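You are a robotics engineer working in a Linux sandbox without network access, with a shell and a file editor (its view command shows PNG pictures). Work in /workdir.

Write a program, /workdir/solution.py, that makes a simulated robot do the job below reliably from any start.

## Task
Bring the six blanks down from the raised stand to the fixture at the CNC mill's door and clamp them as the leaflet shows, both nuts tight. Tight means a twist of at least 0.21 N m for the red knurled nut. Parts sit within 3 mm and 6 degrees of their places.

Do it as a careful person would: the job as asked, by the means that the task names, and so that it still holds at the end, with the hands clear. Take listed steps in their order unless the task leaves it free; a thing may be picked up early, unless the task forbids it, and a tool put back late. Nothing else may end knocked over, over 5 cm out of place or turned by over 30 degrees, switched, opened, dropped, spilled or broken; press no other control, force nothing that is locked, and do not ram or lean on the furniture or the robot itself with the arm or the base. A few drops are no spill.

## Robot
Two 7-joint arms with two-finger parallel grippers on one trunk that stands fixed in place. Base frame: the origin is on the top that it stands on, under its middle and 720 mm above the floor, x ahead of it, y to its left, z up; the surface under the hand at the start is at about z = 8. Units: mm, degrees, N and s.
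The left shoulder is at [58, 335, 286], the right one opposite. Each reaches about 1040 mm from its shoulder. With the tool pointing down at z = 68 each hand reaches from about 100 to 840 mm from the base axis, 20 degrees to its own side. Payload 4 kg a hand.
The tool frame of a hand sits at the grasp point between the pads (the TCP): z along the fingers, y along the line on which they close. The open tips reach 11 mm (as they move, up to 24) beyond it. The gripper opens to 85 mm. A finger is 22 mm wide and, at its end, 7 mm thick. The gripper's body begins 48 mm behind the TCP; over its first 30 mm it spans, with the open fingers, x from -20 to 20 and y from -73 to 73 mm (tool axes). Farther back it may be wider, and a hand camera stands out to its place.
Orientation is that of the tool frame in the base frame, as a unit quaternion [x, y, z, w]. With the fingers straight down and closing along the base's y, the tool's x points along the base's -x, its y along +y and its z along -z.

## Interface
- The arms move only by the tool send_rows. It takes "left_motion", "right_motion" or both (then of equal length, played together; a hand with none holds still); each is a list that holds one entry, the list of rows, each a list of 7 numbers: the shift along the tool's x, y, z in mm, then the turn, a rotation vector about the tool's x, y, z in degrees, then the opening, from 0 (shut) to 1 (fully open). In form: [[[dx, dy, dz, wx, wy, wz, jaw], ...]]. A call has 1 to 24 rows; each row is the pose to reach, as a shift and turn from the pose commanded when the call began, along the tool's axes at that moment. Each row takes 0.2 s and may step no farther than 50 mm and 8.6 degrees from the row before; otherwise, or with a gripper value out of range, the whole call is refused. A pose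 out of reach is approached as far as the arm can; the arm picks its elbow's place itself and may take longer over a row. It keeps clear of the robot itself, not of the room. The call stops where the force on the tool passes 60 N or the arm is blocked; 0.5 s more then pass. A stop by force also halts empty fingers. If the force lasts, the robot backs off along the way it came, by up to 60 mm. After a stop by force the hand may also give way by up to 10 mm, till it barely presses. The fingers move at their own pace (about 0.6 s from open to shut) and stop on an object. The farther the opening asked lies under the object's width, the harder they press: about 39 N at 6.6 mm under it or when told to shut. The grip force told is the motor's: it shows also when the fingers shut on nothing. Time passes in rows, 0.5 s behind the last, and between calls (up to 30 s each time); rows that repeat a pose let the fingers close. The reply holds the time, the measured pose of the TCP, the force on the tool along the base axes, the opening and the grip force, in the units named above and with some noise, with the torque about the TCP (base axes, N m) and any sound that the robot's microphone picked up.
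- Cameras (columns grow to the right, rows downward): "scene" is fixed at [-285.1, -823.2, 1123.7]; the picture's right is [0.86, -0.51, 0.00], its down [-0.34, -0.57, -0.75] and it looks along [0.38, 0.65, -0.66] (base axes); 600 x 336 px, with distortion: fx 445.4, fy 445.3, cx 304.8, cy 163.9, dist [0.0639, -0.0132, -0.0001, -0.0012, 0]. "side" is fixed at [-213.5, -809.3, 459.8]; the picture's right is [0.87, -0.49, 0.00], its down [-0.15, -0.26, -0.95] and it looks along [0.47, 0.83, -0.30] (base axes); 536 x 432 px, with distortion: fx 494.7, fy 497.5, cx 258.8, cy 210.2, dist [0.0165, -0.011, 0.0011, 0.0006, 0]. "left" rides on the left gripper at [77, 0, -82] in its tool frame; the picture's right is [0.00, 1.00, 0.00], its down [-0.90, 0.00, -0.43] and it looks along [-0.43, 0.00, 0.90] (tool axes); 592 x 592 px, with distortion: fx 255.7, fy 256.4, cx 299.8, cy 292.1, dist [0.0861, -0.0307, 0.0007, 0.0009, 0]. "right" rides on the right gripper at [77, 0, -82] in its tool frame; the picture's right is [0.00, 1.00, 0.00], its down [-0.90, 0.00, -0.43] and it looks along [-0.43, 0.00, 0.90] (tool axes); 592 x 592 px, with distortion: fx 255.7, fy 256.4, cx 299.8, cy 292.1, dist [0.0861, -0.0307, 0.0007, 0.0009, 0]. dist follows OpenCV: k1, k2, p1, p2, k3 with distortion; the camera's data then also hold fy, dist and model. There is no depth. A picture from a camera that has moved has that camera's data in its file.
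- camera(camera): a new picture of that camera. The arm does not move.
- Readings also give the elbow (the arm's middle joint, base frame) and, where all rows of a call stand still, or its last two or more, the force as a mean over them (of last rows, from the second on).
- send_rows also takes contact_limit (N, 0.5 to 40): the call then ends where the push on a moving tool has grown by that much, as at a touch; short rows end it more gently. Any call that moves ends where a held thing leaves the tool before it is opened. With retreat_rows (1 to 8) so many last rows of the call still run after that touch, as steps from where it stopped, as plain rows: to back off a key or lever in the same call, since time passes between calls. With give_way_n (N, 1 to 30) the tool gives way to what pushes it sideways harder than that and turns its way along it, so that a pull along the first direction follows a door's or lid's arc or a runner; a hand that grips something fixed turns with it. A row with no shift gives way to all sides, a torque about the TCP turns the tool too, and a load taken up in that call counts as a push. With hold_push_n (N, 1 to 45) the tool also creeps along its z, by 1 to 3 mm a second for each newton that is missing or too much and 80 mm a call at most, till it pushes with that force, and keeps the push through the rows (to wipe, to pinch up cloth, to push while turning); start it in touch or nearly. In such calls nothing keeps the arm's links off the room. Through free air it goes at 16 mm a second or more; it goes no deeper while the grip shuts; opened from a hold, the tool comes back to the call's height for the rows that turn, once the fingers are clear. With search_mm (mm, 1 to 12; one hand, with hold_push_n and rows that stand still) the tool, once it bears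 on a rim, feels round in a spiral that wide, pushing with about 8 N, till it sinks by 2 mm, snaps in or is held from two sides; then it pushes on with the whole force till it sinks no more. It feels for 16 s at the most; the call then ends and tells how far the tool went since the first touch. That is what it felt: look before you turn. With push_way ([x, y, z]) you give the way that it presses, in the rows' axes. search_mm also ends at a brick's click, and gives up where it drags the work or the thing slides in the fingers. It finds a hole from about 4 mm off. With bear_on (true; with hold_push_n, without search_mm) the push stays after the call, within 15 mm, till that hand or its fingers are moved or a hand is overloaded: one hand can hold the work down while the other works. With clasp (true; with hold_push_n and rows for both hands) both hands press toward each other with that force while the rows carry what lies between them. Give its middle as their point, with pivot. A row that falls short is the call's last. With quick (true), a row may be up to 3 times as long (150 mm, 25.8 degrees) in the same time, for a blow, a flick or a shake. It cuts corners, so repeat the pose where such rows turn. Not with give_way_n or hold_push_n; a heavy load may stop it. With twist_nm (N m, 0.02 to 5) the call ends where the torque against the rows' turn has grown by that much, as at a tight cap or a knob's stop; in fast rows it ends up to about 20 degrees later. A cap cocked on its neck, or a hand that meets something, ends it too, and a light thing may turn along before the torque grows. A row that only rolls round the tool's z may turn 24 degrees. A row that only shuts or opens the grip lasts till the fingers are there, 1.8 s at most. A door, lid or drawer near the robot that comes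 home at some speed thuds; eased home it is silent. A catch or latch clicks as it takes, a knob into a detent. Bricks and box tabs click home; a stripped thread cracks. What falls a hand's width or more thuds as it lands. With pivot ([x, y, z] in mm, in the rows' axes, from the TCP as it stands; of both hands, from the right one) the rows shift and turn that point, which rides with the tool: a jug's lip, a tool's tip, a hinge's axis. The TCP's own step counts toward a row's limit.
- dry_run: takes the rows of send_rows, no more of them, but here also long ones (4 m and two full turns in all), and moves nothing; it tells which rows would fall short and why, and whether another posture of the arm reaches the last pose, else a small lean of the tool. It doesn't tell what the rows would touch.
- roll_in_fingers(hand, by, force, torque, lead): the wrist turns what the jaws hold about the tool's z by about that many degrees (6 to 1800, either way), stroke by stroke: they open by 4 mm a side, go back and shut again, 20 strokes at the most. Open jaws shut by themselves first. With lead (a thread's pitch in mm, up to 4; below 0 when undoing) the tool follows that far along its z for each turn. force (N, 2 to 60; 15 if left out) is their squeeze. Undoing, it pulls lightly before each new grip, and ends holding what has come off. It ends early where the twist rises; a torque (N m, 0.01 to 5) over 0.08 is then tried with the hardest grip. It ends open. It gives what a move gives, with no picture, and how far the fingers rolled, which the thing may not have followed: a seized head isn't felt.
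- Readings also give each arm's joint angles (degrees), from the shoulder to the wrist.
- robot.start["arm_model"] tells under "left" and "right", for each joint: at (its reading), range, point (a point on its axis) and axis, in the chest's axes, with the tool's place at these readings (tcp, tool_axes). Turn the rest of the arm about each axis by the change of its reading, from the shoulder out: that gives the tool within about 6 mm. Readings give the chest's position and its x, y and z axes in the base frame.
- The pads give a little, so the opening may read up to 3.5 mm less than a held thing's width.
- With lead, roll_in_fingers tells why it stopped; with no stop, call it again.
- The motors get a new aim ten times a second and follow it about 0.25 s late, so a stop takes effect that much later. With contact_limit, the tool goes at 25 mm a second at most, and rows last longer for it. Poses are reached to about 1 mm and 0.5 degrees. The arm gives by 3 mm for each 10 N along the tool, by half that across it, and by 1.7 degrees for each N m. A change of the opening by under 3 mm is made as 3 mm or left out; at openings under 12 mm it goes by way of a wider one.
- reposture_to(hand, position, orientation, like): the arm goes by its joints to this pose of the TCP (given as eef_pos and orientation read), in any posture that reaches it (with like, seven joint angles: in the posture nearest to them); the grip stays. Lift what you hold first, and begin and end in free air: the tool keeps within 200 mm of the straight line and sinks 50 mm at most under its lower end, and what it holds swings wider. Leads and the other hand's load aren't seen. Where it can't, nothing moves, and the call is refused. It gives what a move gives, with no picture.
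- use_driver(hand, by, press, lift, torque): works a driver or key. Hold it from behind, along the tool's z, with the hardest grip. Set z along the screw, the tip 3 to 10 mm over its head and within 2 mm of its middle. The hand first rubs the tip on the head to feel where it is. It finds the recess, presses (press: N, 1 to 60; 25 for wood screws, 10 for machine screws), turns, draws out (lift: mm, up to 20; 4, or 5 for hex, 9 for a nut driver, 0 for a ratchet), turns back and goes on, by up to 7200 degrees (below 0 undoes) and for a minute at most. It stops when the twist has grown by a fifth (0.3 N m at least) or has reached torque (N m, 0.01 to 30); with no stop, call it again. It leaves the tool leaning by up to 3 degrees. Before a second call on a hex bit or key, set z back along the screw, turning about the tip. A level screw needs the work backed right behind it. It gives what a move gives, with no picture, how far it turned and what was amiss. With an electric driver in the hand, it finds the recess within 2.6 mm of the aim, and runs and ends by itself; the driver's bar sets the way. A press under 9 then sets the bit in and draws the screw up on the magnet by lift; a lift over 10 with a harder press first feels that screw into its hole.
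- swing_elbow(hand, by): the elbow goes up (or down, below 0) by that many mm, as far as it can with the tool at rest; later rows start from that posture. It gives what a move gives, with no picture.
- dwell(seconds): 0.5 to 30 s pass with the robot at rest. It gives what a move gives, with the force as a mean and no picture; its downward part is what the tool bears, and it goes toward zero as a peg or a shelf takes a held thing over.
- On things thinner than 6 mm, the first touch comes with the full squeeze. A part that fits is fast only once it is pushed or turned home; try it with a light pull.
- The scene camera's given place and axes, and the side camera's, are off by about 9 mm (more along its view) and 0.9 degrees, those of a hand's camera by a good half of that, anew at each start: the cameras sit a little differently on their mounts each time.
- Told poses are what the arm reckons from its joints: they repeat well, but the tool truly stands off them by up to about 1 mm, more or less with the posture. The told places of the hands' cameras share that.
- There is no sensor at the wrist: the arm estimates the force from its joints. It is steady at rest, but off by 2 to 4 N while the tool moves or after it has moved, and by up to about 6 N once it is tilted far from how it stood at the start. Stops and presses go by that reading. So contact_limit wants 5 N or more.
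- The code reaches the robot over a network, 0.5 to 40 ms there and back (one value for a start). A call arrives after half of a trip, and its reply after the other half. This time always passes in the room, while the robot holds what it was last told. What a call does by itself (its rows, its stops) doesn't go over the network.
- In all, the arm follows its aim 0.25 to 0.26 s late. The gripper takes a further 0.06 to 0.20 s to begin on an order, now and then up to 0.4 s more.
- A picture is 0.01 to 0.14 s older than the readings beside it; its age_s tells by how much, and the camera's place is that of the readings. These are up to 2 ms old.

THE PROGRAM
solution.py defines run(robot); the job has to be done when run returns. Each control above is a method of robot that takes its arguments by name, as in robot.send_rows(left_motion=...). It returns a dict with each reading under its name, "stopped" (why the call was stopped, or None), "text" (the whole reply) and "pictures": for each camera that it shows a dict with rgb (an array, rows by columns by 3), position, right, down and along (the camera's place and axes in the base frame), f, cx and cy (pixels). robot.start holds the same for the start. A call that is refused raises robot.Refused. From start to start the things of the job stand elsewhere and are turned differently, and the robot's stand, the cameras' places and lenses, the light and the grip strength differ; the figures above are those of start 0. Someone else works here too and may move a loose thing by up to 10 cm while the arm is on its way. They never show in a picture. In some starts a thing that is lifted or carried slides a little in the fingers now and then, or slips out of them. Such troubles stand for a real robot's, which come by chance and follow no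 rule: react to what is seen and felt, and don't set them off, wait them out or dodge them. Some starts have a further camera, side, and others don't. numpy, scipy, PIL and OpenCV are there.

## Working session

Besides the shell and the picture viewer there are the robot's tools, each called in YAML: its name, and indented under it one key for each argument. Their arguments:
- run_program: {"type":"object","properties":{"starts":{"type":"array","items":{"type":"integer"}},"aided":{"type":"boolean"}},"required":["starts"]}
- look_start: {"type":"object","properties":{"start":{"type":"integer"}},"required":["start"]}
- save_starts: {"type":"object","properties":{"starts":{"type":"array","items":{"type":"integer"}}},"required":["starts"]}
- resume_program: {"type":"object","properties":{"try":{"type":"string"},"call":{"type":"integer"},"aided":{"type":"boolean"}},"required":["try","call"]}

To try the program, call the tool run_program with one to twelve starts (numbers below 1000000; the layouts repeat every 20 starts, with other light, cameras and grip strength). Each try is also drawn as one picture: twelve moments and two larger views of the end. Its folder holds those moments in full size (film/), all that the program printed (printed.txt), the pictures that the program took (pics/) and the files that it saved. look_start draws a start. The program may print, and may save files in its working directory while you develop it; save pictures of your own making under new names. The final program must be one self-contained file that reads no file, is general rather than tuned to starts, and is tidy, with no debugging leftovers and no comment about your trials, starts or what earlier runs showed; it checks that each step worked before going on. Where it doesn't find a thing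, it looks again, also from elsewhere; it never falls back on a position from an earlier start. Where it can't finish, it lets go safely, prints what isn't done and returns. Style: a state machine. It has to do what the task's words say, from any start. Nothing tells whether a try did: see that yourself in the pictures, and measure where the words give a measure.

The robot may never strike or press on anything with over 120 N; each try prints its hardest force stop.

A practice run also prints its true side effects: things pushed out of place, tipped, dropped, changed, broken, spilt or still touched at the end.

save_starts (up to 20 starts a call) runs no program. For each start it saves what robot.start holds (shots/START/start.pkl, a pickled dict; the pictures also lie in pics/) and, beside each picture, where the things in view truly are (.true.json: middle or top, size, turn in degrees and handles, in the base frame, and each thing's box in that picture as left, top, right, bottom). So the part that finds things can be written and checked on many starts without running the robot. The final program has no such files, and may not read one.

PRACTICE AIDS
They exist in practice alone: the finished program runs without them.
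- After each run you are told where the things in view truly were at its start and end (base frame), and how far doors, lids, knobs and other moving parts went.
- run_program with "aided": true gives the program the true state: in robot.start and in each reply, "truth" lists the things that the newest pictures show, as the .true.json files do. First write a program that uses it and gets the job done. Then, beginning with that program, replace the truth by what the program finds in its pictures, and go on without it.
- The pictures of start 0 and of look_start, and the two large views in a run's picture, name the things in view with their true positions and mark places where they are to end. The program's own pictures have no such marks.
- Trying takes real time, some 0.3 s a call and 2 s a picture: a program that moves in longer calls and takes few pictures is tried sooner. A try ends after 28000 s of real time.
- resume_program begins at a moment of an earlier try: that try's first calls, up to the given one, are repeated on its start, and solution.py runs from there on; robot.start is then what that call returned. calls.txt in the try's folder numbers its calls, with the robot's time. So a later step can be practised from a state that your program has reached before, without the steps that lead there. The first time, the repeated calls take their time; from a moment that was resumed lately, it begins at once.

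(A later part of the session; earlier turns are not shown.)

```bash
cd /workdir && sed -n 1,310p src/e_job.py
```

```text
# ---------------------------------------------------------------------------------------------
# The job
# ---------------------------------------------------------------------------------------------

PARKING = {"left": (-240, 800, 290), "right": (280, -240, 300)}
# Hand poses to look from, in the fixture's frame.
CALIBRATION_VIEWS = {
    "left": [(27, 250, 300, 0, 0), (7, 230, 250, -90, -15), (27, 180, 230, -170, 0),
             (7, 130, 200, 110, 20), (15, 30, 190, 65, 25)],
    "right": [(20, -200, 280, 0, 0), (25, -130, 200, -50, 10), (5, -60, 190, -95, 25),
              (10, -150, 220, -165, 5)]}
SEARCH_VIEWS = {
    "left": [(20, 260, 250, 110, 20), (30, 30, 240, 80, 20), (-110, 200, 250, 170, 0),
             (60, 150, 240, 160, 10), (0, 430, 250, 130, 15), (0, 300, 250, -60, 0)],
    "right": [(0, -270, 230, -90, 20), (20, -90, 230, -90, 20), (-90, -200, 230, -50, 10),
              (20, -460, 250, -30, 0), (70, -220, 230, -160, 10), (-30, -380, 250, -170, 0)]}

LEANS = np.arange(-45.0, 66.0, 5.0)
BEST_GRIP_ANGLE = 24      # between hand and part: the camera then sees the held part well
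HOVER = 60.0
LONGEST_STROKE = 150.0
TIGHT = 0.21
TORQUE_DOUBT = 0.2        # how far the arm's torque estimate may wander during a stroke
PATIENCE = 14             # setbacks at one seat before the job is given up


@dataclass(eq=False)
class Place:
    """Where a part is to be put, in the fixture's frame."""
    name: str
    kind: Kind
    centre: np.ndarray
    entry: float = 0.0     # the part meets its pocket or stud this far above
    hover: float = HOVER
    tilt: float = 0.0
    filled: bool = False
    done: bool = False     # filled, checked and, for a nut, tight

    @property
    def home(self):
        """Where the part is in the end: a nut is run down from where it is put."""
        return self.centre - THREAD_LENGTH * UP * (self.kind is NUT)


def leaflet_order():
    blanks = [Place(f"{kind.name} {number + 1}", kind, np.array([*stud + offset, PLATE_TOP + 22]), SPIGOT, 92)
              for kind, stud in STUDS.items() for number, offset in enumerate(AROUND_STUD)]
    return blanks + [Place(f"{kind.name} over the {metal.name}s", kind, np.array([*stud, height]),
                           STUD_TOP - kind.foot - height, STUD_TOP + 24 - kind.foot - height)
                     for kind, height in ((CLAMP, 108.0), (NUT, 128.0 + THREAD_LENGTH))
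                     for metal, stud in STUDS.items()]


def spare_places(kind, tilt):
    """Places on the bench, between the arms, where a part can be put down for a new grip."""
    spots = sorted(itertools.product((-60, 0, 60), (-400, -330, -260, -200)),
                   key=lambda spot: np.hypot(spot[0], spot[1] + 270))
    return [Place("the bench", kind, np.array([*spot, kind.rest_height(tilt)]), tilt=tilt) for spot in spots]


@dataclass
class Plan:
    cost: float
    arm: Arm
    part: Part
    picks: np.ndarray      # hand poses, the best first
    place: Place


@dataclass
class Stroke:
    merit: float
    arm: Arm
    start: np.ndarray
    angle: float


class State(Enum):
    LOCATE = auto()        # find the fixture roughly
    CALIBRATE = auto()     # calibrate both hand cameras on it, and take stock
    CHOOSE = auto()        # next place of the leaflet, and a part and an arm for it
    SEARCH = auto()
    INSPECT = auto()       # look from three sides at a part that may have tipped over
    APPROACH = auto()
    GRIP = auto()
    CARRY = auto()
    LOWER = auto()
    START_THREAD = auto()
    RUN_DOWN = auto()
    TIGHTEN = auto()
    RELEASE = auto()
    CHECK = auto()
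    RECOVER = auto()
    FINISH = auto()
    END = auto()


class Job:
    """The state machine. Each state is the method of the same name and returns the next state."""

    def __init__(self, robot):
        self.troubles = (Setback, robot.Refused)
        self.arms = [Arm(robot, "left"), Arm(robot, "right")]
        self.cell = None
        self.seats = leaflet_order()
        self.loose = []            # parts seen outside their seats, the surest first
        self.dropped = False       # whether a part for the next seat may lie on its side
        self.viewpoints = None     # those left in the running search
        self.suspects = []         # points where that search has seen what may be the dropped part
        self.inspected = 0         # how many of these have had a closer look
        self.dice = np.random.default_rng(0)
        self.plan = None
        self.stroke = None
        self.pick = None           # the hand pose of the next grip
        self.tried = []            # hand poses set out for since the last seat was done
        self.setbacks = 0          # since the last seat was done

    def run(self):
        state = State.LOCATE
        while state is not State.END:
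            try:
                state = getattr(self, state.name.lower())()
            except self.troubles as setback:
                print(f"{state.name}: {setback}")
                self.setbacks += 1
                state = State.RECOVER if self.setbacks < PATIENCE + 4 else State.FINISH

    # What is known -----------------------------------------------------------------------------

    @property
    def seat(self):
        return next((seat for seat in self.seats if not seat.done), None)

    @property
    def can_search(self):
        return self.viewpoints != [] or self.inspected < len(self.suspects)

    def wanted(self, kind):
        return sum(seat.kind is kind and not seat.filled for seat in self.seats)

    def at_hand(self, kind):
        return [part for part in self.loose if part.kind is kind][:self.wanted(kind)]

    def seated(self, seat):
        return Part(seat.kind, self.arm.fixture.out(seat.home), UP)

    def all_seated(self):
        return [self.seated(seat) for seat in self.seats if seat.filled]

    def remember(self, parts):
        known = sorted(self.loose + parts, key=lambda part: -part.match)
        self.loose = [part for rank, part in enumerate(known)
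                      if all(map(part.is_apart, known[:rank] + self.all_seated()))]
        self.loose = [part for part in self.loose if part.match > 0.7 or part in self.at_hand(part.kind)]

    def notice(self, view, middle, reach):
        """Takes note of the parts that a picture shows near a point, and returns them."""
        seats = np.array([self.arm.fixture.out(seat.centre + seat.kind.foot * UP) for seat in self.seats])
        dropped = self.seat.kind if self.dropped else None
        found = find_parts(view, self.cell.spots(view.eye.origin, middle, reach), seats, dropped)
        self.remember([part for part in found if part.kind is not dropped and part.is_upright])
        for part in found:
            known = [other.middle for other in self.loose + self.all_seated()] + self.suspects
            if part.kind is dropped and part.match > 0.6 and all(
                    np.linalg.norm(part.middle - point) > 22 for point in known):
                self.suspects.append(part.middle)
        return found

    def lose(self, *suspects):
        """The part may now be anywhere and lie any way, so the next search starts afresh."""
        self.dropped, self.viewpoints, self.suspects, self.inspected = True, None, list(suspects), 0

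    # Getting about -----------------------------------------------------------------------------

    def partner(self, arm):
        return self.arms[arm is self.arms[0]]

    def reach(self, arm, opening, without=None):
        """For work close to the parts, with the other arm parked."""
        other = self.partner(arm)
        parts = [part for part in self.loose if part is not without] + self.all_seated()
        rods = arm_rods(other.shoulder, np.array([*PARKING[other.side], 0.0, 0.0]))
        return Reach(arm.shoulder, self.cell.solids(parts, rods), opening)

    def detour(self, arm, poses):
        """A cost for poses that take a long turn to get to, or that are like one already tried."""
        costs = np.abs(poses[:, 3] - arm.pose[3]) / 180
        for pose in self.tried:
            costs += 1.5 * np.exp(-np.linalg.norm((poses - pose) * POSE_SCALE, axis=1) / 150)
        return costs

    def travel(self, goals, above=0.0, opening=None):
        """Takes the hand above the first of the poses that it can get to, and returns that pose."""
        arm, other = self.arm, self.partner(self.arm)
        solids = self.cell.solids(self.loose + self.all_seated(), arm_rods(other.shoulder, other.pose), TALLEST_PART)
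        reach = Reach(arm.shoulder, solids, min(arm.width, opening or FULL_OPENING), arm.load)
        for goal in unwound(arm.shoulder, goals[:8]).repeat(2, axis=0):
            route = reach.route(arm.pose, raised(goal, above), self.dice)
            if route is not None:
                arm.set_opening(min(arm.opening, opening or FULL_OPENING))
                arm.follow(route)
                arm.set_opening(opening or arm.opening)
                return goal
        raise Setback(f"no clear way for the {arm.side} hand")

    def park(self, arm):
        if np.linalg.norm(arm.pose[:3] - PARKING[arm.side]) > 10:
            self.arm = arm
            poses = rings(arm.shoulder, PARKING[arm.side], [0])
            costs = self.reach(arm, FULL_OPENING).strain(poses)
            self.travel(ranked(poses, 5 * costs + self.detour(arm, poses)))

    def use(self, arm):
        self.park(self.partner(arm))
        self.arm = arm

    def look_from(self, wish):
        """A picture from about this hand pose."""
        changes = grid((0, -30, 30), (0, -40, 40), (0, 40), (0, -15, 15), (0, -8, 8))
        cost = self.reach(self.arm, FULL_OPENING).strain(wish + changes) + 0.2 * (changes != 0).sum(1)
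        self.travel(ranked(wish + changes, cost), opening=FULL_OPENING)
        return self.arm.look()

    def slanted_views(self, arm, point, earlier=()):
        """Hand poses that see a point from a new side, and their costs. All look aslant, because
        from above glare may hide bright steel."""
        shifts = range(-180, 181, 45)
        poses = grid(shifts, shifts, (100, 140, 180), range(-175, 176, 35), (0, 15, 30))
        poses += (*point, arm.pose[3], 0)
        axes = attitude(poses[:, 3], poses[:, 4])
        sights = unit(point - poses[:, :3] - axes @ (arm.camera.origin - PINCH * UP))
        _, down, along = (np.einsum("ni,nij->nj", sights, axes) @ arm.camera.axes).T
        passing = point - np.multiply.outer((40, 70, 100), sights)
        good = (along > 0.8) & (down < 0.1) & (np.abs(tilt_of(-sights) - 34) < 7)
        good &= (passing[..., 2] > self.cell.ground(passing) + 15).all(0)
        poses, sights = unwound(arm.shoulder, poses[good]), sights[good]
        costs = 2 * self.reach(arm, FULL_OPENING).strain(poses) + (poses[:, 2] - point[2]) / 200
        costs += np.linalg.norm((poses - arm.pose) * POSE_SCALE, axis=1) / 300
        for view in earlier:
            costs += 6 * np.exp(-3 * np.linalg.norm(sights - unit(point - view.eye.origin), axis=1))
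        return poses, costs

    def look_aslant(self, point, earlier):
        self.travel(ranked(*self.slanted_views(self.arm, point, earlier)), opening=FULL_OPENING)
        return self.arm.look()

    def in_base_frame(self, poses):
        """Hand poses that are given in the fixture's frame."""
        poses, fixture = np.array(poses, float), self.cell.fixture
        return np.column_stack([fixture.out(poses[:, :3]), poses[:, 3:] + (heading_of(fixture.axes[:, 0]), 0)])

    # Planning a transfer -----------------------------------------------------------------------

    def pickings(self, arm, part):
        """Hand poses that take hold of a part, the hand's angle to the part in each, and their costs."""
        yaws = YAWS[::2] if part.is_upright else heading_of(part.axis) + np.array([0, 180, -12, 12, 168, 192])
        poses = grid([0], [0], [0] if part.is_upright else (0, 5, 10), yaws, LEANS) + (*part.centre, 0, 0)
        poses = unwound(arm.shoulder, poses)
        askew = np.abs(direction(poses[:, 3] + 90, 90.0) @ part.axis)
        costs = self.reach(arm, part.kind.opening).strain(poses, (0, HOVER / 2, HOVER))
        costs += (poses[:, 2] - part.centre[2]) / 4 + 5 * askew
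        angles = wrap(poses[:, 4] - slope(part.axis, poses[:, 3]))
        able = np.isfinite(costs)
        return poses[able], angles[able], costs[able]

    def placings(self, arm, place, leans, part=None):
        """Hand poses that put a part in a place, and their costs."""
        poses = rings(arm.shoulder, arm.fixture.out(place.centre), leans)
        costs = self.reach(arm, place.kind.let_go, part).strain(poses, (0, place.hover / 2, place.hover))
        if place.kind is NUT and place in self.seats:
            costs += 4 * np.exp(-turning_room(poses, costs) / 60)
        if place.tilt:
            costs += 8 * np.tile(uniform_filter(self.dead_ends(place, part), 7, mode="wrap"), len(leans))
        return poses, costs

    def dead_ends(self, place, part):
        """1 at the YAWS that would lay a part down so that no hand leans far enough to stand it up."""
        dead = np.ones(len(YAWS))
        for arm, lean in itertools.product(self.arms, (-45, 60)):
            poses = rings(arm.shoulder, arm.fixture.out(place.centre + 5 * UP), [lean])
            poses = turned(poses, 180 * (lean * place.tilt < 0))
            dead *= np.isinf(self.reach(arm, place.kind.opening, part).strain(poses, (0, HOVER)))
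        return dead

    def plan_transfer(self, parts, places):
        """The easiest way to bring one of the parts to the first of the places that allows one."""
        options = [(arm, part, *self.pickings(arm, part)) for arm in self.arms for part in parts]
        for place in places:
            plans = []
            for arm, part, picks, angles, pick_costs in options:
                leans = 5 * np.round(wrap(angles + place.tilt) / 5)
                if not np.isin(leans, LEANS).any():
                    continue
                puts, put_costs = self.placings(arm, place, np.intersect1d(leans, LEANS), part)
                onward = put_costs + np.abs(picks[:, 3, None] - puts[:, 3]) / 150
                costs = pick_costs + np.where(leans[:, None] == puts[:, 4], onward, np.inf).min(1)
                costs += np.abs(angles - BEST_GRIP_ANGLE) / 12 + self.detour(arm, picks)
                plans.append(Plan(costs.min() + 0.5 * (arm is not self.arm), arm, part, ranked(picks, costs), place))
            plans = [plan for plan in plans if np.isfinite(plan.cost)]
            if plans:
                return min(plans, key=lambda plan: plan.cost)
        return None

    def free_places(self, kind, may_lie, part=None):
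        places = []
        for tilt in (0, kind.lying_tilt, -kind.lying_tilt) if may_lie else (0,):
            places += [place for place in spare_places(kind, tilt)
```

```bash
cd /workdir && sed -n 310,610p src/e_job.py
```

```text
            places += [place for place in spare_places(kind, tilt)
                       if all(other.distance(self.cell.fixture.out(place.centre)) > 75
                              for other in self.loose if other is not part)][:3]
        return places

    def load_placings(self, place):
        """The hand poses that put the held part in a place, the best first."""
        poses, costs = self.placings(self.arm, place, [wrap(self.arm.load.grip_angle + place.tilt)])
        return ranked(poses, costs + self.detour(self.arm, poses))

    # Turning a nut -----------------------------------------------------------------------------

    def best_stroke(self, arm):
        """A long, easy clockwise stroke round the seat's stud, with the hand as upright as may be."""
        poses = rings(arm.shoulder, arm.fixture.out(self.seat.home), np.arange(0, 31, 5))
        costs = self.reach(arm, NUT.opening).strain(poses)
        room = turning_room(poses, np.where(costs < costs.min() + 0.5, costs, np.inf))
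        merits = (np.minimum(room, LONGEST_STROKE) + room / 100) * (1 - poses[:, 4] / 50) + 5 * (arm is self.arm)
        best = merits.argmax()
        angle = min(room[best], LONGEST_STROKE)
        return Stroke(merits[best], arm, turned(poses[best], (room[best] - angle) / 2), angle)

    def twist(self, start, angle, torque, pace):
        """One stroke at the nut: open, go back, grip, turn. True if it ended at that torque."""
        arm = self.arm
        arm.set_opening(NUT.let_go + 3)
        arm.shut_at(start)
        if not arm.grips(NUT):
            self.seat.filled = False
            self.lose()
            raise Setback("the nut is not on its stud")
        return "torque" in (arm.move(turned(start, angle), turn=pace, twist_nm=torque) or "")

    # The states --------------------------------------------------------------------------------

    def locate(self):
        for attempt, arm in itertools.product(range(3), self.arms):
            if attempt:
                arm.move(arm.pose + (min(200 - arm.pose[0], 0), 0, 0, 0, 0))
                arm.move(turned(arm.pose, 70))
            rough = spot_fixture(arm.look())
            if rough is not None:
                self.cell = Cell(Frame.level(*rough[:2], 0, rough[3]), [each.shoulder for each in self.arms])
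                return State.CALIBRATE
        print("The fixture is not in sight.")
        return State.FINISH

    def calibrate(self):
        views = []
        for arm in self.arms:
            self.use(arm)
            wishes = raised(self.in_base_frame(CALIBRATION_VIEWS[arm.side]), 15.0 * (self.setbacks % 4))
            own = [self.look_from(wish) for wish in wishes]
            arm.mount, arm.fixture = calibrate_camera(own)
            views += own
        self.cell = Cell(self.arms[0].fixture, [arm.shoulder for arm in self.arms])
        self.cell.surfaces.append(spot_stand(views, self.cell.fixture))
        for view in sorted(views, key=lambda view: -view.eye.origin[2]):
            self.notice(view, view.eye.origin, 0.7 * view.eye.origin[2])
        self.use(self.arms[0])
        return State.CHOOSE

    def choose(self):
        seat = self.seat
        if seat is None or self.setbacks >= PATIENCE:
            return State.FINISH
        parts = self.at_hand(seat.kind)
        for part in parts:
            if part.kind is NUT and part.is_upright and not part.is_apart(self.seated(seat)):
                self.loose.remove(part)
                seat.filled = True
        if seat.filled:
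            return State.RUN_DOWN if seat.kind is NUT else State.CHECK
        if len(parts) < self.wanted(seat.kind) and self.can_search:
            return State.SEARCH
        astray = [part for part in parts if not part.is_upright or self.cell.ground(part.middle) == PLATE_TOP]
        for group in [[part] for part in astray] + [parts] + [[part] for part in parts if part not in astray]:
            places = [seat]
            if len(group) == 1:
                places += self.free_places(seat.kind, not group[0].is_upright, group[0])
                if seat.kind is NUT and not group[0].is_upright:
                    places.remove(seat)    # a hand that leans so far has no room to start the thread
            self.plan = self.plan_transfer(group, places)
            if self.plan:
                return State.APPROACH
        self.loose = [part for part in self.loose if part not in parts]
        if self.can_search:
            return State.SEARCH
        self.lose()
        self.setbacks += 4
        raise Setback(f"no {seat.kind.name} is in sight and in reach")

    def search(self):
        if self.inspected < len(self.suspects):
            return State.INSPECT
        if self.viewpoints is None:
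            self.viewpoints = sorted(
                ((arm, wish) for arm in self.arms for wish in self.in_base_frame(SEARCH_VIEWS[arm.side])),
                key=lambda view: (view[0] is not self.arm, np.linalg.norm((view[1] - self.arm.pose)[:3])))
        arm, wish = self.viewpoints.pop(0)
        self.use(arm)
        view = self.look_from(wish)
        self.notice(view, view.eye.origin, 330)
        return State.CHOOSE

    def inspect(self):
        point, views = self.suspects[self.inspected], []
        self.inspected += 1
        self.use(max(self.arms, key=lambda arm: np.isfinite(self.slanted_views(arm, point)[1]).sum()
                     * (3 if arm is self.arm else 1)))
        for _ in range(3):
            views.append(self.look_aslant(point, views))
        part = find_pose(views, self.seat.kind, point)
        if part:
            self.remember([part])
        elif self.inspected == 1:
            for view in views:
                self.notice(view, point, 130)
        return State.CHOOSE

    def approach(self):
        plan, kind = self.plan, self.plan.part.kind
        self.tried.append(plan.picks[0])
        self.use(plan.arm)
        pick = self.travel(plan.picks, HOVER, kind.opening)
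        view = self.arm.look()
        self.loose.remove(plan.part)
        if self.dropped or not plan.part.is_upright:
            seen = [fit([view], plan.part, SIDEWAYS)]
            self.suspects.append(plan.part.middle)    # to be looked at again if the grip fails
        else:
            seen = self.notice(view, pick, 130)
        for part in seen:
            shift = part.centre - plan.part.centre
            if part.kind is kind and part.match > 0.4 and np.linalg.norm(shift) < 15:
                plan.part, self.pick = part, pick + (*shift, 0, 0)
                if np.isfinite(self.reach(self.arm, kind.opening).strain(self.pick[None], (0, 20))[0]):
                    return State.GRIP
        raise Setback(f"the {kind.name} is not as it was last seen")

    def grip(self):
        arm, part = self.arm, self.plan.part
        self.loose = [other for other in self.loose if other.is_apart(part)]
        arm.move(raised(self.pick, 45))
        if arm.creep(self.pick, shift=5) > 3:
            raise Setback("the fingers met something")
        arm.set_opening(0)
        if not arm.grips(part.kind):
            raise Setback(f"the fingers did not shut on the {part.kind.name}")
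        arm.load = part.seen_from(arm.tool)
        arm.load.centre[1] = 0
        arm.move(raised(self.pick, HOVER))
        return State.CARRY

    def carry(self):
        place = self.plan.place
        self.tried.append(self.travel(self.load_placings(place), place.hover))
        return State.LOWER

    def lower(self):
        arm, place = self.arm, self.plan.place
        arm.load = find_held(arm.look(), arm.load)
        yaw, lean = arm.pose[3], wrap(arm.load.grip_angle + place.tilt)
        if abs(lean - arm.pose[4]) > 6:
            raise Setback(f"the {place.kind.name} has turned in the fingers")
        pinch = arm.fixture.out(place.centre) + attitude(yaw, lean) @ (PINCH * UP - arm.load.centre)
        target = np.array([*pinch, yaw, lean])
        if arm.creep(raised(target, place.entry + 12), shift=5) > 3:
            raise Setback(f"something lies under the {place.kind.name}")
        arm.move(raised(target, place.entry + 6))
        arm.creep(raised(target, -3), shift=3 if place.entry > 5 else 1.5)
        slack = np.clip(place.entry / 3, 1.6, 6)
        if place.entry and arm.pose[2] > target[2] + slack:
            arm.feel_for_hole()
            arm.creep(raised(arm.pose, min(target[2] - 3 - arm.pose[2], -0.5)), shift=3)
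            if arm.pose[2] > target[2] + 7:
                raise Setback(f"the {place.kind.name} does not go home")
        return State.START_THREAD if place is self.seat and place.kind is NUT else State.RELEASE

    def start_thread(self):
        arm = self.arm
        poses = np.array([turned(arm.pose, angle) for angle in YAWS[::-1]])
        room = turning_room(poses, self.reach(arm, NUT.let_go).strain(poses))[-1]
        arm.move(turned(arm.pose, np.clip(room - 5, 0, 90)))
        before = arm.pose[2]
        arm.move(raised(arm.pose, 6.5))
        if arm.pose[2] > before + 2.5:
            raise Setback("the nut has not caught the thread")
        arm.move(raised(arm.pose, -4))
        arm.load, self.seat.filled = None, True
        arm.set_opening(NUT.let_go + 3)
        arm.move(raised(arm.pose, 25))
        return State.RUN_DOWN

    def run_down(self):
        self.stroke = stroke = max(map(self.best_stroke, self.arms), key=lambda stroke: stroke.merit)
        if stroke.angle < 25:
            raise Setback("no room to turn the nut")
        self.use(stroke.arm)
        self.travel([stroke.start], 35, NUT.let_go + 3)
        if self.arm.creep(stroke.start, shift=5) > 3:
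            raise Setback("the fingers met something")
        to_turn, stops = 2 * 360 * THREAD_LENGTH / PITCH, 0
        while to_turn > 0 and stops < 2:
            stops = stops + 1 if self.twist(stroke.start, stroke.angle, 0.3, pace=8) else 0
            to_turn -= stroke.start[3] - self.arm.pose[3]
        return State.TIGHTEN

    def tighten(self):
        """Tight is what stops three slow strokes in a row. A weak grip gets a smaller margin."""
        felt, angle = 0, min(self.stroke.angle, 35)
        for attempt in range(14):
            start = turned(self.stroke.start, min(7 * (attempt % 4), self.stroke.angle - angle))
            torque = TIGHT + TORQUE_DOUBT / (1 if attempt < 6 else 2)
            felt = felt + 1 if self.twist(start, angle, torque, pace=2.5) else 0
            if felt == 3:
                self.plan.place = self.seat
                return State.RELEASE
        raise Setback("the nut does not come tight")

    def release(self):
        arm, place = self.arm, self.plan.place
        arm.load, place.filled = None, True
        arm.set_opening(place.kind.let_go)
        arm.move(raised(arm.pose, HOVER))
        arm.set_opening(place.kind.opening)
        if place is self.seat:
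            return State.CHECK
        self.setbacks += 1
        self.lose(self.seated(place).middle)
        return State.CHOOSE

    def check(self):
        """Looks at the part just put in and, after the last of its shape, at all of them."""
        arm, seat = self.arm, self.seat
        alike = [other for other in self.seats if other.kind.drums == seat.kind.drums]
        unseen = alike if all(other.filled for other in alike) else [seat]
        views = [arm.look()]
        for _ in range(4 + len(unseen) // 2):
            views.append(self.look_aslant(np.mean([self.seated(other).middle for other in unseen], 0), views))
            unseen = [other for other in unseen if not is_there(views, self.seated(other))]
            if not unseen:
                self.lose()
                seat.done, self.dropped, self.setbacks, self.tried = True, False, 0, []
                return State.CHOOSE
        for other in unseen:
            other.filled = other.done = False
        self.lose(*(self.seated(other).middle for other in unseen))
        raise Setback("not seen in place: " + "; ".join(other.name for other in unseen))

    def recover(self):
        arm = self.arm
        if self.cell is None or self.cell.surfaces == SURFACES:
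            return State.CALIBRATE if self.cell else State.LOCATE
        if arm.load and not arm.grips(arm.load.kind):
            self.lose()
            arm.load = None
        self.dropped |= self.setbacks > 2
        arm.level()
        if not arm.load and arm.opening == 0:
            arm.set_opening(min(max(self.seat.kind.let_go, arm.width + 5), FULL_OPENING))
        lift = (115 if arm.load else 90) - (arm.pose[2] - self.cell.ground(arm.pose[:3]))
        if lift > 5:
            arm.move(raised(arm.pose, lift))
        if not arm.load:
            arm.set_opening(FULL_OPENING)
            self.notice(arm.look(), arm.pose, 150)
            if self.dropped and not self.suspects:
                self.suspects.append(np.append(arm.pose[:2], self.cell.ground(arm.pose[:3]) + 18))
            return State.CHOOSE
        places = self.free_places(arm.load.kind, may_lie=True)
        if self.setbacks % 3 and self.setbacks < PATIENCE:
            places.insert(0, self.plan.place)
        self.plan.place = next((place for place in places if len(self.load_placings(place))), self.plan.place)
        return State.CARRY

    def finish(self):
        for arm in sorted(self.arms, key=lambda arm: arm is not self.arm) if self.cell else []:
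            with suppress(*self.troubles):
                if arm.load:
                    arm.creep(raised(arm.pose, -arm.pose[2]))
            with suppress(*self.troubles):
                arm.load = None
                if arm.opening == 0:
                    arm.set_opening(min(arm.width + 8, FULL_OPENING))
                    arm.move(raised(arm.pose, HOVER))
                self.park(arm)
        missing = "; ".join(seat.name for seat in self.seats if not seat.done)
        print(f"Not done: {missing}." if missing else "The fixture is loaded and both nuts are tight.")
        return State.END


def run(robot):
    Job(robot).run()
```

```bash
cd /workdir && cat dev/shim.py dev/build.sh dev/x_drop.py dev/lg.py dev/smoke.py; cat runs/016_start43/printed.txt | tail
```

```text
# ===== development shim (not part of the final program) =====
import pickle as _pk, time as _tm, traceback as _tb
np.set_printoptions(suppress=True, precision=1, linewidth=220)
_LOG=[]; _S={'state':'', 't':0, 'truth':[], 'n':0}
_KH={'steel':11,'brass':11,'bell ':15,'red k':5}
import builtins as _bi
_DBG=open('debug.txt','w',buffering=1)
def print(*a):
    _bi.print(*a,file=_DBG)
    if not str(a[0]).startswith(('  ','==')): _bi.print(f"[{_S['t']}]",*a)
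def _el(sd,r,R):
    sh=np.array([60,330 if sd=='left' else -330,286.]); w=r[sd+'_eef_pos']-HAND*R[:,2]
    return np.linalg.norm(skeleton(sh,joints_for(sh,np.array([*(w-(HAND+16)*UP),0,0])))[0]-r[sd+'_elbow'])
class _Robot:
    def __init__(s,r): s._r=r; s.start=r.start; s.Refused=r.Refused
    def __getattr__(s,name):
        f=getattr(s._r,name)
        def call(**k):
            r=f(**k); _S['n']+=1
            if name=='camera':
                _S['truth']=r.get('truth',[]); _S['r']=r; return r
            if name=='dry_run':
                if 'fall short' in r['text']: print('   DRY',r['text'][:200])
                return r
            sd='left' if 'left_motion' in k or k.get('hand')=='left' else 'right'
            R=Rotation.from_quat(r[sd+'_orientation']).as_matrix(); yaw=heading_of(R[:,1])-90
            p=np.array([*(r[sd+'_eef_pos']+16*R[:,2]),wrap(yaw),slope(-R[:,2],yaw)])
            _S['t']=r['t']
            extra=[l[:170] for l in r['text'].split('\n') if not l.startswith(('t:','left_','right_','chest','left joints','right joints'))]
            extra=[l.split(';')[0] if l.startswith('stopped') and 'asked' in l else l for l in extra]
            o={a:(b if a!='like' else np.round(b).astype(int).tolist()) for a,b in k.items() if 'motion' not in a and a not in('push_way','position','orientation','hand')}
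            if 'leant' in r['text'] or 'out of reach' in r['text']:
                _S['w']=_S.get('w',0)+1
                if _S['w']<4: print('!',_S['state'],p,extra)
            print(f"  {r['t']} {sd[0]} {p} w{r[sd+'_width']} g{r[sd+'_grip_force']} F{np.array(r[sd+'_ft_force'])} Tz{r[sd+'_wrist_torque'][2]} q{np.round(r[sd+'_joint angles']).astype(int)} el{_el(sd,r,R):.0f}",o or '',extra or '')
            return r
        return call
def _d(p):
    s=f"{p.kind.name[:5]}{p.centre} tilt{tilt_of(p.axis):.0f}@{heading_of(p.axis):.0f} m{p.match:.2f}"
    T=[t for t in _S['truth'] if t['name'][:5] in _KH]
    if T:
        t=min(T,key=lambda t:np.linalg.norm(t['centre']-p.middle))
        s+=f" <{t['name'][:5]} err{p.middle-t['centre']} t{t['tilt']}>"
    return s
def _wrap():
    g=globals()
    look=Arm.look
    def look2(a):
        v=look(a); r=_S['r']
        print(f"  PIC {len(_LOG)}")
        _LOG.append(dict(state=_S['state'],side=a.side,pic={k:x for k,x in r['pictures'][a.side].items() if k!='rgb'},tool=(a.tool.origin,a.tool.axes),width=a.width,mount=a.mount,truth=r.get('truth'),t=_S['t']))
        return v
    Arm.look=look2
    def tup(p): return (p.kind.name,p.centre,p.axis,p.match)
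    fp,fh,it,cc,ss=find_parts,find_held,is_there,calibrate_camera,spot_stand
    def fp2(*a,**k):
        t=_tm.process_time(); o=fp(*a,**k); print(f'  FOUND {_tm.process_time()-t:.1f}s',' | '.join(map(_d,o))); _LOG[-1]['found']=[tup(p) for p in o]; return o
    def fh2(v,l):
        o=fh(v,l); print('  HELD was',l.centre,round(l.grip_angle,1),'now',o.centre,round(o.grip_angle,1),'same' if o is l else '',_d(Part(o.kind,v.tool.out(o.centre),v.tool.axes@o.axis,o.match)),'' if o is l else 'PRIOR '+_d(Part(l.kind,v.tool.out(l.centre),v.tool.axes@l.axis,0))); _LOG[-1]['held']=(tup(l),tup(o)); return o
    def it2(v,e,*a,**k):
        o=it(v,e,*a,**k); ps=[fit([x],e,(3,3,1,1)) for x in v]; gd=[x for x,p in zip(v,ps) if p.match>.45]
        print('  THERE',o,fit(gd,e,(3,3,3,1)).centre-e.centre if len(gd)>1 else None,' '.join(f'm{p.match:.2f}' for p in ps),_d(e)); _LOG[-1]['expected']=tup(e); return o
    fq=find_pose
    def fq2(v,k,n):
        o=fq(v,k,n); print('  POSE',k.name,n,o and _d(o)); _LOG[-1]['pose']=(k.name,n,o and tup(o)); return o
    g['find_pose']=fq2
    def cc2(v):
        o=cc(v); print('  CAL',o[0].round(2).tolist(),o[1].origin.round(2).tolist(),heading_of(o[1].axes[:,0]).round(2)); _LOG[-1]['cal']=(o[0],o[1].origin,o[1].axes); return o
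    def ss2(*a):
        o=ss(*a); print('  STAND',np.array(o).tolist()); return o
    g.update(find_parts=fp2,find_held=fh2,is_there=it2,calibrate_camera=cc2,spot_stand=ss2)
    for st in State:
        n=st.name.lower()
        if hasattr(Job,n):
            def w(self,f=getattr(Job,n),n=st.name):
                _S['state']=n; print(f"== {n} t={_S['t']} call={_S['n']} wall={_tm.time()-_T0:.0f}",self.seat.name if self.seat else '')
                if '_hook' in g: _hook(self,n)
                return f(self)
            setattr(Job,n,w)
_run=run
def run(robot):
    global _T0
    _T0=_tm.time(); _wrap()
    try: _run(_Robot(robot))
    except Exception as e: print('  '+_tb.format_exc()); raise SystemExit(repr(e))
    finally: _pk.dump(_LOG,open('log.pkl','wb'))
#!/bin/bash
# build.sh [dev|final] [extra]
cd /workdir; cat src/[a-y]_*.py > dev/sol.py
[ "$1" = dev ] && cat dev/sol.py dev/shim.py $2 > solution.py
[ "$1" = final ] && cp dev/sol.py solution.py
true

_H={'rng':None}
def _drop(job):
    a=job.arm; rng=_H['rng']; k=a.load.kind; o=(k.width+25)/85
    p=a.pose; yaw=p[3]
    if k.bore:
        R=job.reach(a,k.width+25); ls=[l for l in range(-45,66,5) if np.isfinite(R.strain(np.array([[*p[:3],yaw,x] for x in np.linspace(p[4],l,8)]),(0,-20))).all()] or [p[4]]
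        l=max(ls,key=lambda l:abs(l-p[4])); q=np.array([*p[:2],p[2]-20,yaw,l])
    else: q=p+(0,0,-rng.uniform(0,30),0,rng.choice([-1,1])*rng.uniform(8,16))
    a.move(q); ld=a.load; a.load=None; a.set_opening(k.width+25); a.move(p); a.set_opening(0); a.load=ld
    print('DROP',job.seat.name,q.round())
    raise Setback('test slip')
def _hook(job,state):
    if _H['rng'] is None:
        st=job.arms[0].robot.start; key=round(float(st['pictures']['scene']['position'][0]),1)
        _H['rng']=rng=np.random.default_rng(int(st['pictures']['left']['rgb'].sum())); _H['off']=key in _NORMAL
        if _H['off']: return
        S=job.seats; S[1].kind,S[3].kind,S[1].name,S[3].name=S[3].kind,S[1].kind,S[3].name,S[1].name
        _H['plan']={S[i].name for i in (0,1,7,8,9)}; S[7].centre[2]-=6; S[7].entry+=6; S[7].hover+=6
        for i in (2,3,4,5,6): S[i].done=True
        def skip(s): s.seat.done=True; s.setbacks=0; s.lose(); s.dropped=False; s.tried=[]; s.arm.move(raised(s.arm.pose,40)); print('THREADED'); return State.CHOOSE
        Job.run_down=skip
    if _H['off'] or job.seat is None: return
    if state=='CARRY' and job.seat.name in _H['plan']: _H['plan'].remove(job.seat.name); _drop(job)
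    if state=='CHECK': print('PUT',job.seat.name)
    if state=='CHOOSE' and (job.setbacks>=9 or (job.viewpoints==[] and not job.can_search)):
        print('GAVE UP',job.seat.name); job.seat.done=True; job.setbacks=0; job.lose(); job.dropped=False; job.tried=[]
_NORMAL= [471.0, 16.7]
from sol import *
import pickle, glob, time
np.set_printoptions(suppress=True,precision=2,linewidth=200)
KIND={'steel':(STEEL,11),'brass':(BRASS,11),'bell ':(CLAMP,15),'red k':(NUT,5),'knurl':(NUT,5)}
def load(run):
    d=glob.glob(f'../runs/{run}*')[0]
    L=pickle.load(open(d+'/log.pkl','rb'))
    F=sorted((f for f in glob.glob(d+'/pics/*.png') if not f.split('/')[-1].startswith('000')),key=lambda f:int(f.split('/')[-1].split('_')[0]))
    for e,f in zip(L,F): e['file']=f
    cal={}
    for e in L:
        if 'cal' in e: cal[e['side']]=e['cal']
    for e in L: e['C']=cal.get(e['side'])
    return L
def view(e,mount=None):
    p=dict(e['pic']); p['rgb']=cv2.imread(e['file'])[...,::-1]
    return View(p,Frame(*e['tool']),e['width'],e['C'][0] if mount is None else mount)
def tparts(e):
    out=[]
    for t in e['truth'] or []:
        if t['name'][:5] in KIND:
            k,h=KIND[t['name'][:5]]; p=Part(k,np.array(t['centre'])+h*UP,UP); p.t=t; out.append(p)
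    return out
def P(t): return Part(KIND[t[0][:5]][0],*t[1:])
def crop(v,parts,half=None,gamma=None,size=400):
    p=parts[0]
    pts,px,nr,vis=traced(v,p.kind,p.centre[None],p.axis[None],60)
    m=px[0].mean(0); half=half or np.abs(px[0]-m).max()*1.3; sc=size/2/half
    M=np.array([[sc,0,size/2-sc*m[0]],[0,sc,size/2-sc*m[1]]])
    im=cv2.warpAffine(np.clip(v.rgb,0,255).astype(np.uint8)[...,::-1].copy(),M,(size,size),flags=cv2.INTER_CUBIC)
    if p.kind is CLAMP or gamma: im=(255*(im/255.)**(gamma or 0.55)).astype(np.uint8)
    for p,col in zip(parts,[(0,255,0),(0,0,255),(255,0,0)]):
        if getattr(p,'hide',0): continue
        pts,px,nr,vis=traced(v,p.kind,p.centre[None],p.axis[None],40)
        for q,o in zip(px[0][vis[0]],v.at(v.open_area,px[0][vis[0]])):
            q=M@[*q,1]
            if o: cv2.circle(im,(int(round(q[0])),int(round(q[1]))),1,col,-1)
    return im
def sheet(ims,f,cols=4):
    while len(ims)%cols: ims=ims+[ims[0]*0]
    cv2.imwrite(f,np.vstack([np.hstack(ims[i:i+cols]) for i in range(0,len(ims),cols)]))
def near(e,c): return min(tparts(e),key=lambda p:p.distance(c))
# runs ../solution.py (with shim) on the mock robot, with blank pictures and mocked perception
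import mock, t6, os, sys, numpy as np, pickle
src=open('/workdir/solution.py').read(); os.chdir('/tmp')
import types; M=types.ModuleType('S'); sys.modules['S']=M; exec(compile(src,'S','exec'),M.__dict__)
st=int(sys.argv[1]); os.chdir('/workdir/dev'); m=mock.Mock(st); os.chdir('/tmp')
rep=m.reply
def reply(stop=None):
    r=rep(stop); r['t']=round(m.t,1)
    for k in ('left','right'): r.update({k+'_grip_force':0,k+'_wrist_torque':[0,0,0],k+'_joint angles':np.zeros(7),k+'_elbow':np.zeros(3)})
    return r
m.reply=reply
def camera(camera):
    p=dict(m.start['pictures'][camera]); T=m.tool[camera]; A=T.axes@np.array([[0,1,0],[-.9,0,-.43],[-.43,0,.9]]).T
    p.update(position=T.out([77,0,-82]),right=A[:,0],down=A[:,1],along=A[:,2]); return {'pictures':{camera:p}}
m.camera=camera
K={k.name:k for k in (M.STEEL,M.BRASS,M.CLAMP,M.NUT)}
cp=lambda p,q:M.Part(K[p.kind.name],p.centre.copy(),p.axis.copy(),q)
M.spot_fixture=lambda v:np.array([*m.cell.fixture.origin,0]); M.calibrate_camera=lambda v:(np.zeros(6),m.cell.fixture); M.spot_stand=lambda *a:m.cell.surfaces[-1]
M.find_parts=lambda v,spots,seats,dr:[cp(p,1) for p in m.parts if (p.is_upright or K[p.kind.name] is dr) and len(spots) and np.linalg.norm(spots[:,:2]-p.centre[:2],axis=1).min()<5]
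M.find_held=lambda v,l:l; M.is_there=lambda v,e:True; M.fit=lambda v,p,s:M.Part(p.kind,p.centre,p.axis,.7)
M.find_pose=lambda v,kind,near:next((cp(p,.6) for p in m.parts if p.kind.name==kind.name and np.linalg.norm(p.middle-near)<28),None)
M.run(m)
[700.9] APPROACH: the knurled nut is not as it was last seen
[1025.9] TIGHTEN: the nut does not come tight
[1119.7] The fixture is loaded and both nuts are tight.
```

```bash
cd /workdir && grep -n "STATE" runs/016_start43/debug.txt | tail -40; tail -5 runs/016_start43/debug.txt | cut -c1-300
```

```text
== CHOOSE t=1113.3 call=548 wall=1767 
== FINISH t=1113.3 call=548 wall=1767 
  1116.7 r [ 327.9  -68.3  267.1 -153.3   13.4] w85.0 g0.0 F[-1.7 -0.2 -0.1] Tz-0.06 q[ 62   6   5 108  18  61 -37] el2 {'like': [58, 6, 0, 108, 18, 62, -38]} 
  1119.7 r [ 279.7 -240.3  299.4 -150.     0. ] w85.0 g0.0 F[0.1 0.1 0.9] Tz-0.17 q[ 24  -9   1 113   0  76   8] el7 {'like': [22, -9, 0, 113, 0, 76, 8]} 
The fixture is loaded and both nuts are tight.
```

```bash
cd /workdir && grep -n "^==" runs/016_start43/debug.txt | tail -32; awk '/== RUN_DOWN/{f=1} f' runs/016_start43/debug.txt | cut -c1-260 | sed -n 1,75p | sed -e 's/ q\[[^]]*\] el[0-9]*//'
```

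```text
293:== LOWER t=328.5 call=197 wall=518 bell clamp over the brass blanks
299:== RELEASE t=335.8 call=201 wall=533 bell clamp over the brass blanks
303:== CHECK t=339.3 call=204 wall=538 bell clamp over the brass blanks
315:== CHOOSE t=350.3 call=212 wall=557 knurled nut over the steel blanks
316:== APPROACH t=350.3 call=212 wall=559 knurled nut over the steel blanks
328:== GRIP t=374.4 call=222 wall=588 knurled nut over the steel blanks
333:== CARRY t=381.5 call=226 wall=597 knurled nut over the steel blanks
338:== LOWER t=388.5 call=230 wall=608 knurled nut over the steel blanks
344:== START_THREAD t=393.2 call=234 wall=617 knurled nut over the steel blanks
350:== RUN_DOWN t=399.9 call=239 wall=627 knurled nut over the steel blanks
473:== TIGHTEN t=670.4 call=361 wall=1042 knurled nut over the steel blanks
483:== RELEASE t=684.4 call=370 wall=1066 knurled nut over the steel blanks
487:== CHECK t=688.2 call=373 wall=1070 knurled nut over the steel blanks
494:== CHOOSE t=694.0 call=378 wall=1080 knurled nut over the brass blanks
495:== APPROACH t=694.0 call=378 wall=1080 knurled nut over the brass blanks
502:== RECOVER t=700.9 call=382 wall=1088 knurled nut over the brass blanks
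507:== CHOOSE t=703.4 call=385 wall=1092 knurled nut over the brass blanks
508:== APPROACH t=703.4 call=385 wall=1092 knurled nut over the brass blanks
513:== GRIP t=706.5 call=388 wall=1097 knurled nut over the brass blanks
518:== CARRY t=713.3 call=392 wall=1103 knurled nut over the brass blanks
522:== LOWER t=718.5 call=395 wall=1110 knurled nut over the brass blanks
528:== START_THREAD t=723.1 call=399 wall=1119 knurled nut over the brass blanks
534:== RUN_DOWN t=730.9 call=404 wall=1132 knurled nut over the brass blanks
589:== TIGHTEN t=931.5 call=458 wall=1433 knurled nut over the brass blanks
633:== RECOVER t=1025.9 call=500 wall=1620 knurled nut over the brass blanks
639:== CHOOSE t=1029.4 call=504 wall=1627 knurled nut over the brass blanks
640:== RUN_DOWN t=1029.4 call=504 wall=1627 knurled nut over the brass blanks
649:== TIGHTEN t=1041.9 call=512 wall=1646 knurled nut over the brass blanks
677:== RELEASE t=1102.8 call=539 wall=1753 knurled nut over the brass blanks
681:== CHECK t=1106.3 call=542 wall=1756 knurled nut over the brass blanks
690:== CHOOSE t=1113.3 call=548 wall=1767 
691:== FINISH t=1113.3 call=548 wall=1767 
== RUN_DOWN t=399.9 call=239 wall=627 knurled nut over the steel blanks
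  402.0 r [ 212.2  417.8  179.1 -104.7   24.1] w37.1 g0.1 F[0.3 0.  0.6] Tz-0.21 {'like': [79, 50, 0, 54, 2, 51, -5]} 
  405.0 r [212.7 417.6 163.  -65.3  14.9] w37.1 g0.1 F[ 2.1 -0.6  4.2] Tz-0.07 {'like': [74, 65, 0, 22, -10, 81, 41]} 
  407.3 r [211.6 417.  127.6 -64.8  15. ] w37.1 g0.0 F[ 1.1 -0.2  2.9] Tz-0.08 {'contact_limit': 12} 
  408.8 r [212.  417.2 128.  -64.8  15. ] w29.6 g24.6 F[ 0.  -0.3  2.8] Tz-0.17  
  410.5 r [212.6 417.3 127.8 -90.7  15.1] w29.6 g24.8 F[0.5 0.6 0.8] Tz0.07 {'twist_nm': 0.3} ['stopped in row 4 (right hand): the torque grew by the amount asked']
  411.4 r [212.6 417.3 127.7 -90.7  15.1] w37.1 g0.1 F[0.7 0.2 0.4] Tz0.1  
  413.6 r [212.4 417.3 127.7 -65.2  15. ] w29.2 g24.7 F[-0.5 -1.5  1.3] Tz-0.19  
  416.3 r [ 212.7  417.3  127.4 -125.3   14.6] w29.2 g24.7 F[ 4.6 -2.1 -0.5] Tz-0.13 {'twist_nm': 0.3} 
  417.4 r [ 212.   417.5  127.8 -125.3   14.6] w37.8 g0.0 F[-0.1 -0.1  0.7] Tz-0.09  
  420.6 r [212.4 416.6 127.8 -64.6  15. ] w29.2 g25.3 F[ 1.  -1.6  0.4] Tz-0.05  
  422.9 r [ 212.4  417.   127.3 -124.7   15.1] w29.2 g24.8 F[ 2.6 -0.4  0.1] Tz-0.26 {'twist_nm': 0.3} 
  424.0 r [ 212.4  417.9  128.5 -124.7   15.4] w37.8 g0.0 F[-0.1 -1.4 -1.2] Tz-0.17  
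  427.0 r [212.6 416.5 127.8 -65.2  15. ] w28.9 g24.6 F[ 1.  -0.4  1.8] Tz-0.08  
  429.7 r [ 212.1  416.5  127.3 -125.1   14.8] w28.9 g24.9 F[0.4 0.3 0.1] Tz-0.12 {'twist_nm': 0.3} 
  430.8 r [ 212.1  416.5  127.2 -125.1   14.8] w37.8 g0.0 F[0.2 0.3 0. ] Tz-0.08  
  433.9 r [212.5 417.2 128.4 -65.   15.3] w28.9 g24.6 F[0.5 0.2 2.3] Tz-0.07  
  436.7 r [ 212.6  417.1  127.7 -125.4   15.1] w28.9 g25.0 F[ 3.  -2.6 -0.5] Tz-0.11 {'twist_nm': 0.3} 
  437.8 r [ 211.8  417.7  128.7 -124.8   15.1] w37.8 g0.1 F[ 1.4 -0.2 -1. ] Tz0.07  
  440.7 r [212.7 416.6 128.2 -65.   14.8] w28.9 g24.9 F[0.4 0.  1.7] Tz-0.05  
  443.4 r [ 212.3  416.6  127.7 -125.3   15.1] w28.9 g24.8 F[2.4 0.4 0.4] Tz0.06 {'twist_nm': 0.3} 
  444.3 r [ 212.3  416.6  127.7 -125.3   15.1] w37.8 g0.0 F[2.4 0.2 0.3] Tz0.07  
  447.6 r [212.3 417.  128.2 -64.7  14.6] w29.2 g24.5 F[ 0.7  0.7 -0.1] Tz-0.01  
  450.7 r [ 212.8  417.2  128.  -124.9   14.9] w28.9 g25.2 F[ 2.4 -1.   0.5] Tz-0.21 {'twist_nm': 0.3} 
  451.6 r [ 211.6  417.7  127.7 -124.9   14.9] w37.8 g0.1 F[ 1.1 -0.9  0.6] Tz-0.05  
  454.5 r [212.5 416.9 128.2 -65.1  14.8] w28.9 g24.8 F[-0.8 -2.   2.1] Tz-0.18  
  455.9 r [212.4 416.8 128.2 -86.2  15. ] w28.9 g25.2 F[-0.2 -1.3  1.5] Tz-0.05 {'twist_nm': 0.3} ['stopped in row 4 (right hand): the torque grew by the amount asked']
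  457.0 r [212.4 416.8 128.1 -86.2  15. ] w37.8 g0.1 F[ 0.  -0.2 -0.1] Tz-0.06  
  459.3 r [212.3 417.1 128.1 -64.7  14.9] w29.6 g25.1 F[ 1.3 -1.6  2.4] Tz0.01  
  461.6 r [ 212.7  417.   127.7 -125.1   14.8] w29.6 g24.5 F[ 3.3 -3.5  0.8] Tz-0.13 {'twist_nm': 0.3} 
  462.5 r [ 212.4  417.1  127.9 -125.    14.7] w37.1 g0.0 F[ 1.5 -0.1  1.2] Tz-0.11  
  465.7 r [212.1 417.9 129.  -65.   15.1] w29.6 g25.0 F[-0.4 -0.3  3.2] Tz-0.08  
  468.0 r [ 212.8  417.7  128.4 -125.1   15.3] w29.6 g24.9 F[4.4 1.4 1.8] Tz0.1 {'twist_nm': 0.3} 
  468.9 r [ 212.   417.5  127.3 -124.9   15.1] w37.4 g0.1 F[ 0.9 -0.4 -0.9] Tz0.15  
  471.9 r [212.1 417.2 128.  -65.   15.1] w29.6 g24.6 F[ 2.6 -0.9  0.4] Tz-0.1  
  474.6 r [ 212.5  417.3  127.5 -125.2   15.2] w29.6 g25.3 F[ 3.  -2.1  1.2] Tz0.02 {'twist_nm': 0.3} 
  475.9 r [ 211.9  417.1  128.2 -125.1   15. ] w37.1 g0.1 F[0.2 0.7 0.6] Tz0.09  
  478.9 r [212.1 417.5 129.3 -64.6  15.2] w29.6 g24.9 F[0.9 1.3 0.8] Tz-0.08  
  481.6 r [ 212.8  417.5  128.9 -125.    15.2] w29.6 g24.5 F[ 1.1 -1.4  0.2] Tz-0.2 {'twist_nm': 0.3} 
  483.0 r [ 212.1  417.9  128.7 -124.8   15.2] w37.4 g0.1 F[ 1.6  1.3 -1.1] Tz-0.2  
  486.2 r [212.5 416.9 127.9 -65.   15.1] w29.2 g24.6 F[-0.7 -0.5  0.8] Tz-0.08  
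  488.6 r [ 212.5  417.1  127.5 -124.8   15.1] w29.2 g24.3 F[ 0.9 -0.7 -0.3] Tz-0.12 {'twist_nm': 0.3} 
  489.5 r [ 212.5  417.1  127.4 -124.9   15.1] w37.1 g0.0 F[0.  0.5 0.7] Tz-0.13  
  492.4 r [212.7 416.5 129.1 -64.8  14.8] w29.6 g24.9 F[ 0.8 -1.   2.1] Tz0.09  
  494.7 r [ 212.4  416.8  128.5 -125.1   14.8] w29.2 g24.5 F[ 4.  -4.3  0.2] Tz0.06 {'twist_nm': 0.3} 
  495.6 r [ 212.1  417.6  128.4 -125.    14.7] w37.1 g0.0 F[0.5 0.4 0.8] Tz-0.06  
  498.7 r [212.5 416.8 127.5 -65.2  14.8] w29.2 g24.7 F[0.  0.1 2.1] Tz-0.1  
  503.0 r [ 212.4  417.2  127.  -124.9   15. ] w29.2 g25.1 F[ 3.1 -0.7  0.4] Tz-0.08 {'twist_nm': 0.3} 
  504.6 r [ 212.   417.1  127.4 -124.9   15. ] w38.2 g0.0 F[ 0.4 -0.2 -0.4] Tz-0.06  
  507.6 r [212.3 416.6 128.4 -65.2  15. ] w29.2 g25.1 F[-1.4 -0.9  2.5] Tz-0.2  
  510.7 r [ 212.4  416.8  128.  -125.3   15.2] w29.2 g24.7 F[ 2.5 -0.4  1. ] Tz0.04 {'twist_nm': 0.3} 
  511.6 r [ 212.4  416.8  128.  -125.3   15.2] w37.1 g0.0 F[ 2.6 -0.3  0.9] Tz0.02  
  514.7 r [211.9 417.9 128.5 -64.7  14.8] w29.2 g24.7 F[ 1.9 -0.4  0.6] Tz-0.21  
  518.6 r [ 212.9  417.4  128.  -125.1   15.2] w29.2 g25.0 F[3.7 1.1 0. ] Tz-0.16 {'twist_nm': 0.3} 
  519.8 r [ 211.4  417.5  128.  -125.    15. ] w38.2 g0.0 F[-0.1 -0.4  0.8] Tz-0.2  
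  522.9 r [212.6 416.6 127.7 -65.   14.8] w29.2 g24.2 F[ 0.7 -0.5  0.7] Tz-0.09  
  527.2 r [ 212.1  416.8  127.3 -124.8   14.9] w29.2 g24.9 F[ 1.7 -0.7 -1. ] Tz-0.14 {'twist_nm': 0.3} 
  528.9 r [ 212.6  417.2  127.5 -124.9   14.9] w38.2 g0.1 F[ 0.6 -0.1 -0.8] Tz-0.08  
  532.1 r [212.4 417.3 128.1 -65.   15.2] w29.2 g24.8 F[ 0.1 -1.3  0.2] Tz-0.26  
  534.9 r [ 212.7  417.4  127.5 -112.2   15.2] w29.2 g24.9 F[ 0.9 -1.   1.5] Tz0.14 {'twist_nm': 0.3} ['stopped in row 8 (right hand): the torque grew by the amount asked']
  535.9 r [ 212.6  417.5  127.6 -112.2   15.2] w38.2 g0.0 F[ 0.8 -0.4  1.2] Tz0.14  
  539.3 r [212.5 416.7 127.3 -64.9  14.8] w30.0 g25.3 F[ 2.2 -1.8 -1. ] Tz-0.06  
  542.4 r [ 212.5  416.7  126.9 -124.8   14.7] w30.0 g24.5 F[ 1.1 -1.5 -3.7] Tz-0.11 {'twist_nm': 0.3} 
  544.9 r [ 211.9  417.1  129.5 -124.6   14.8] w37.8 g0.2 F[1.1 0.2 0.9] Tz0.05  
  547.9 r [212.3 417.3 127.4 -65.3  15.2] w30.0 g24.6 F[-0.7  0.1  1.1] Tz-0.13  
  550.6 r [ 212.9  417.2  127.  -125.4   15.1] w30.0 g24.4 F[-0.4 -0.3  1. ] Tz-0.19 {'twist_nm': 0.3} 
  551.5 r [ 212.9  417.2  126.9 -125.4   15.1] w37.8 g0.2 F[ 0.1 -0.1  0.7] Tz-0.17  
  554.5 r [211.8 417.7 127.8 -64.9  15. ] w30.0 g24.5 F[ 1.5  1.3 -0.2] Tz0.08  
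  556.8 r [ 213.1  417.7  127.5 -124.7   15. ] w30.0 g24.7 F[4.6 3.3 0.2] Tz-0.06 {'twist_nm': 0.3} 
  558.2 r [ 211.8  417.6  128.3 -124.6   15. ] w37.8 g0.0 F[0.2 0.  0. ] Tz-0.19  
  561.4 r [212.4 417.  128.  -65.2  15. ] w30.0 g24.6 F[0.6 0.3 1. ] Tz-0.17  
  563.8 r [ 212.3  417.1  127.7 -110.2   15.1] w30.0 g24.9 F[ 1.7  0.3 -0.4] Tz-0.19 {'twist_nm': 0.3} ['stopped in row 8 (right hand): the torque grew by the amount asked']
  564.7 r [ 212.3  417.1  127.8 -109.9   15.2] w37.8 g0.2 F[ 0.8  0.2 -1.9] Tz-0.18  
  567.4 r [212.9 416.  127.7 -65.   14.6] w28.9 g24.9 F[-0.5  0.3  0.9] Tz-0.05  
  570.5 r [ 212.   416.3  127.3 -125.1   14.7] w28.9 g24.3 F[ 0.3 -3.2  0.4] Tz-0.17 {'twist_nm': 0.3} 
```

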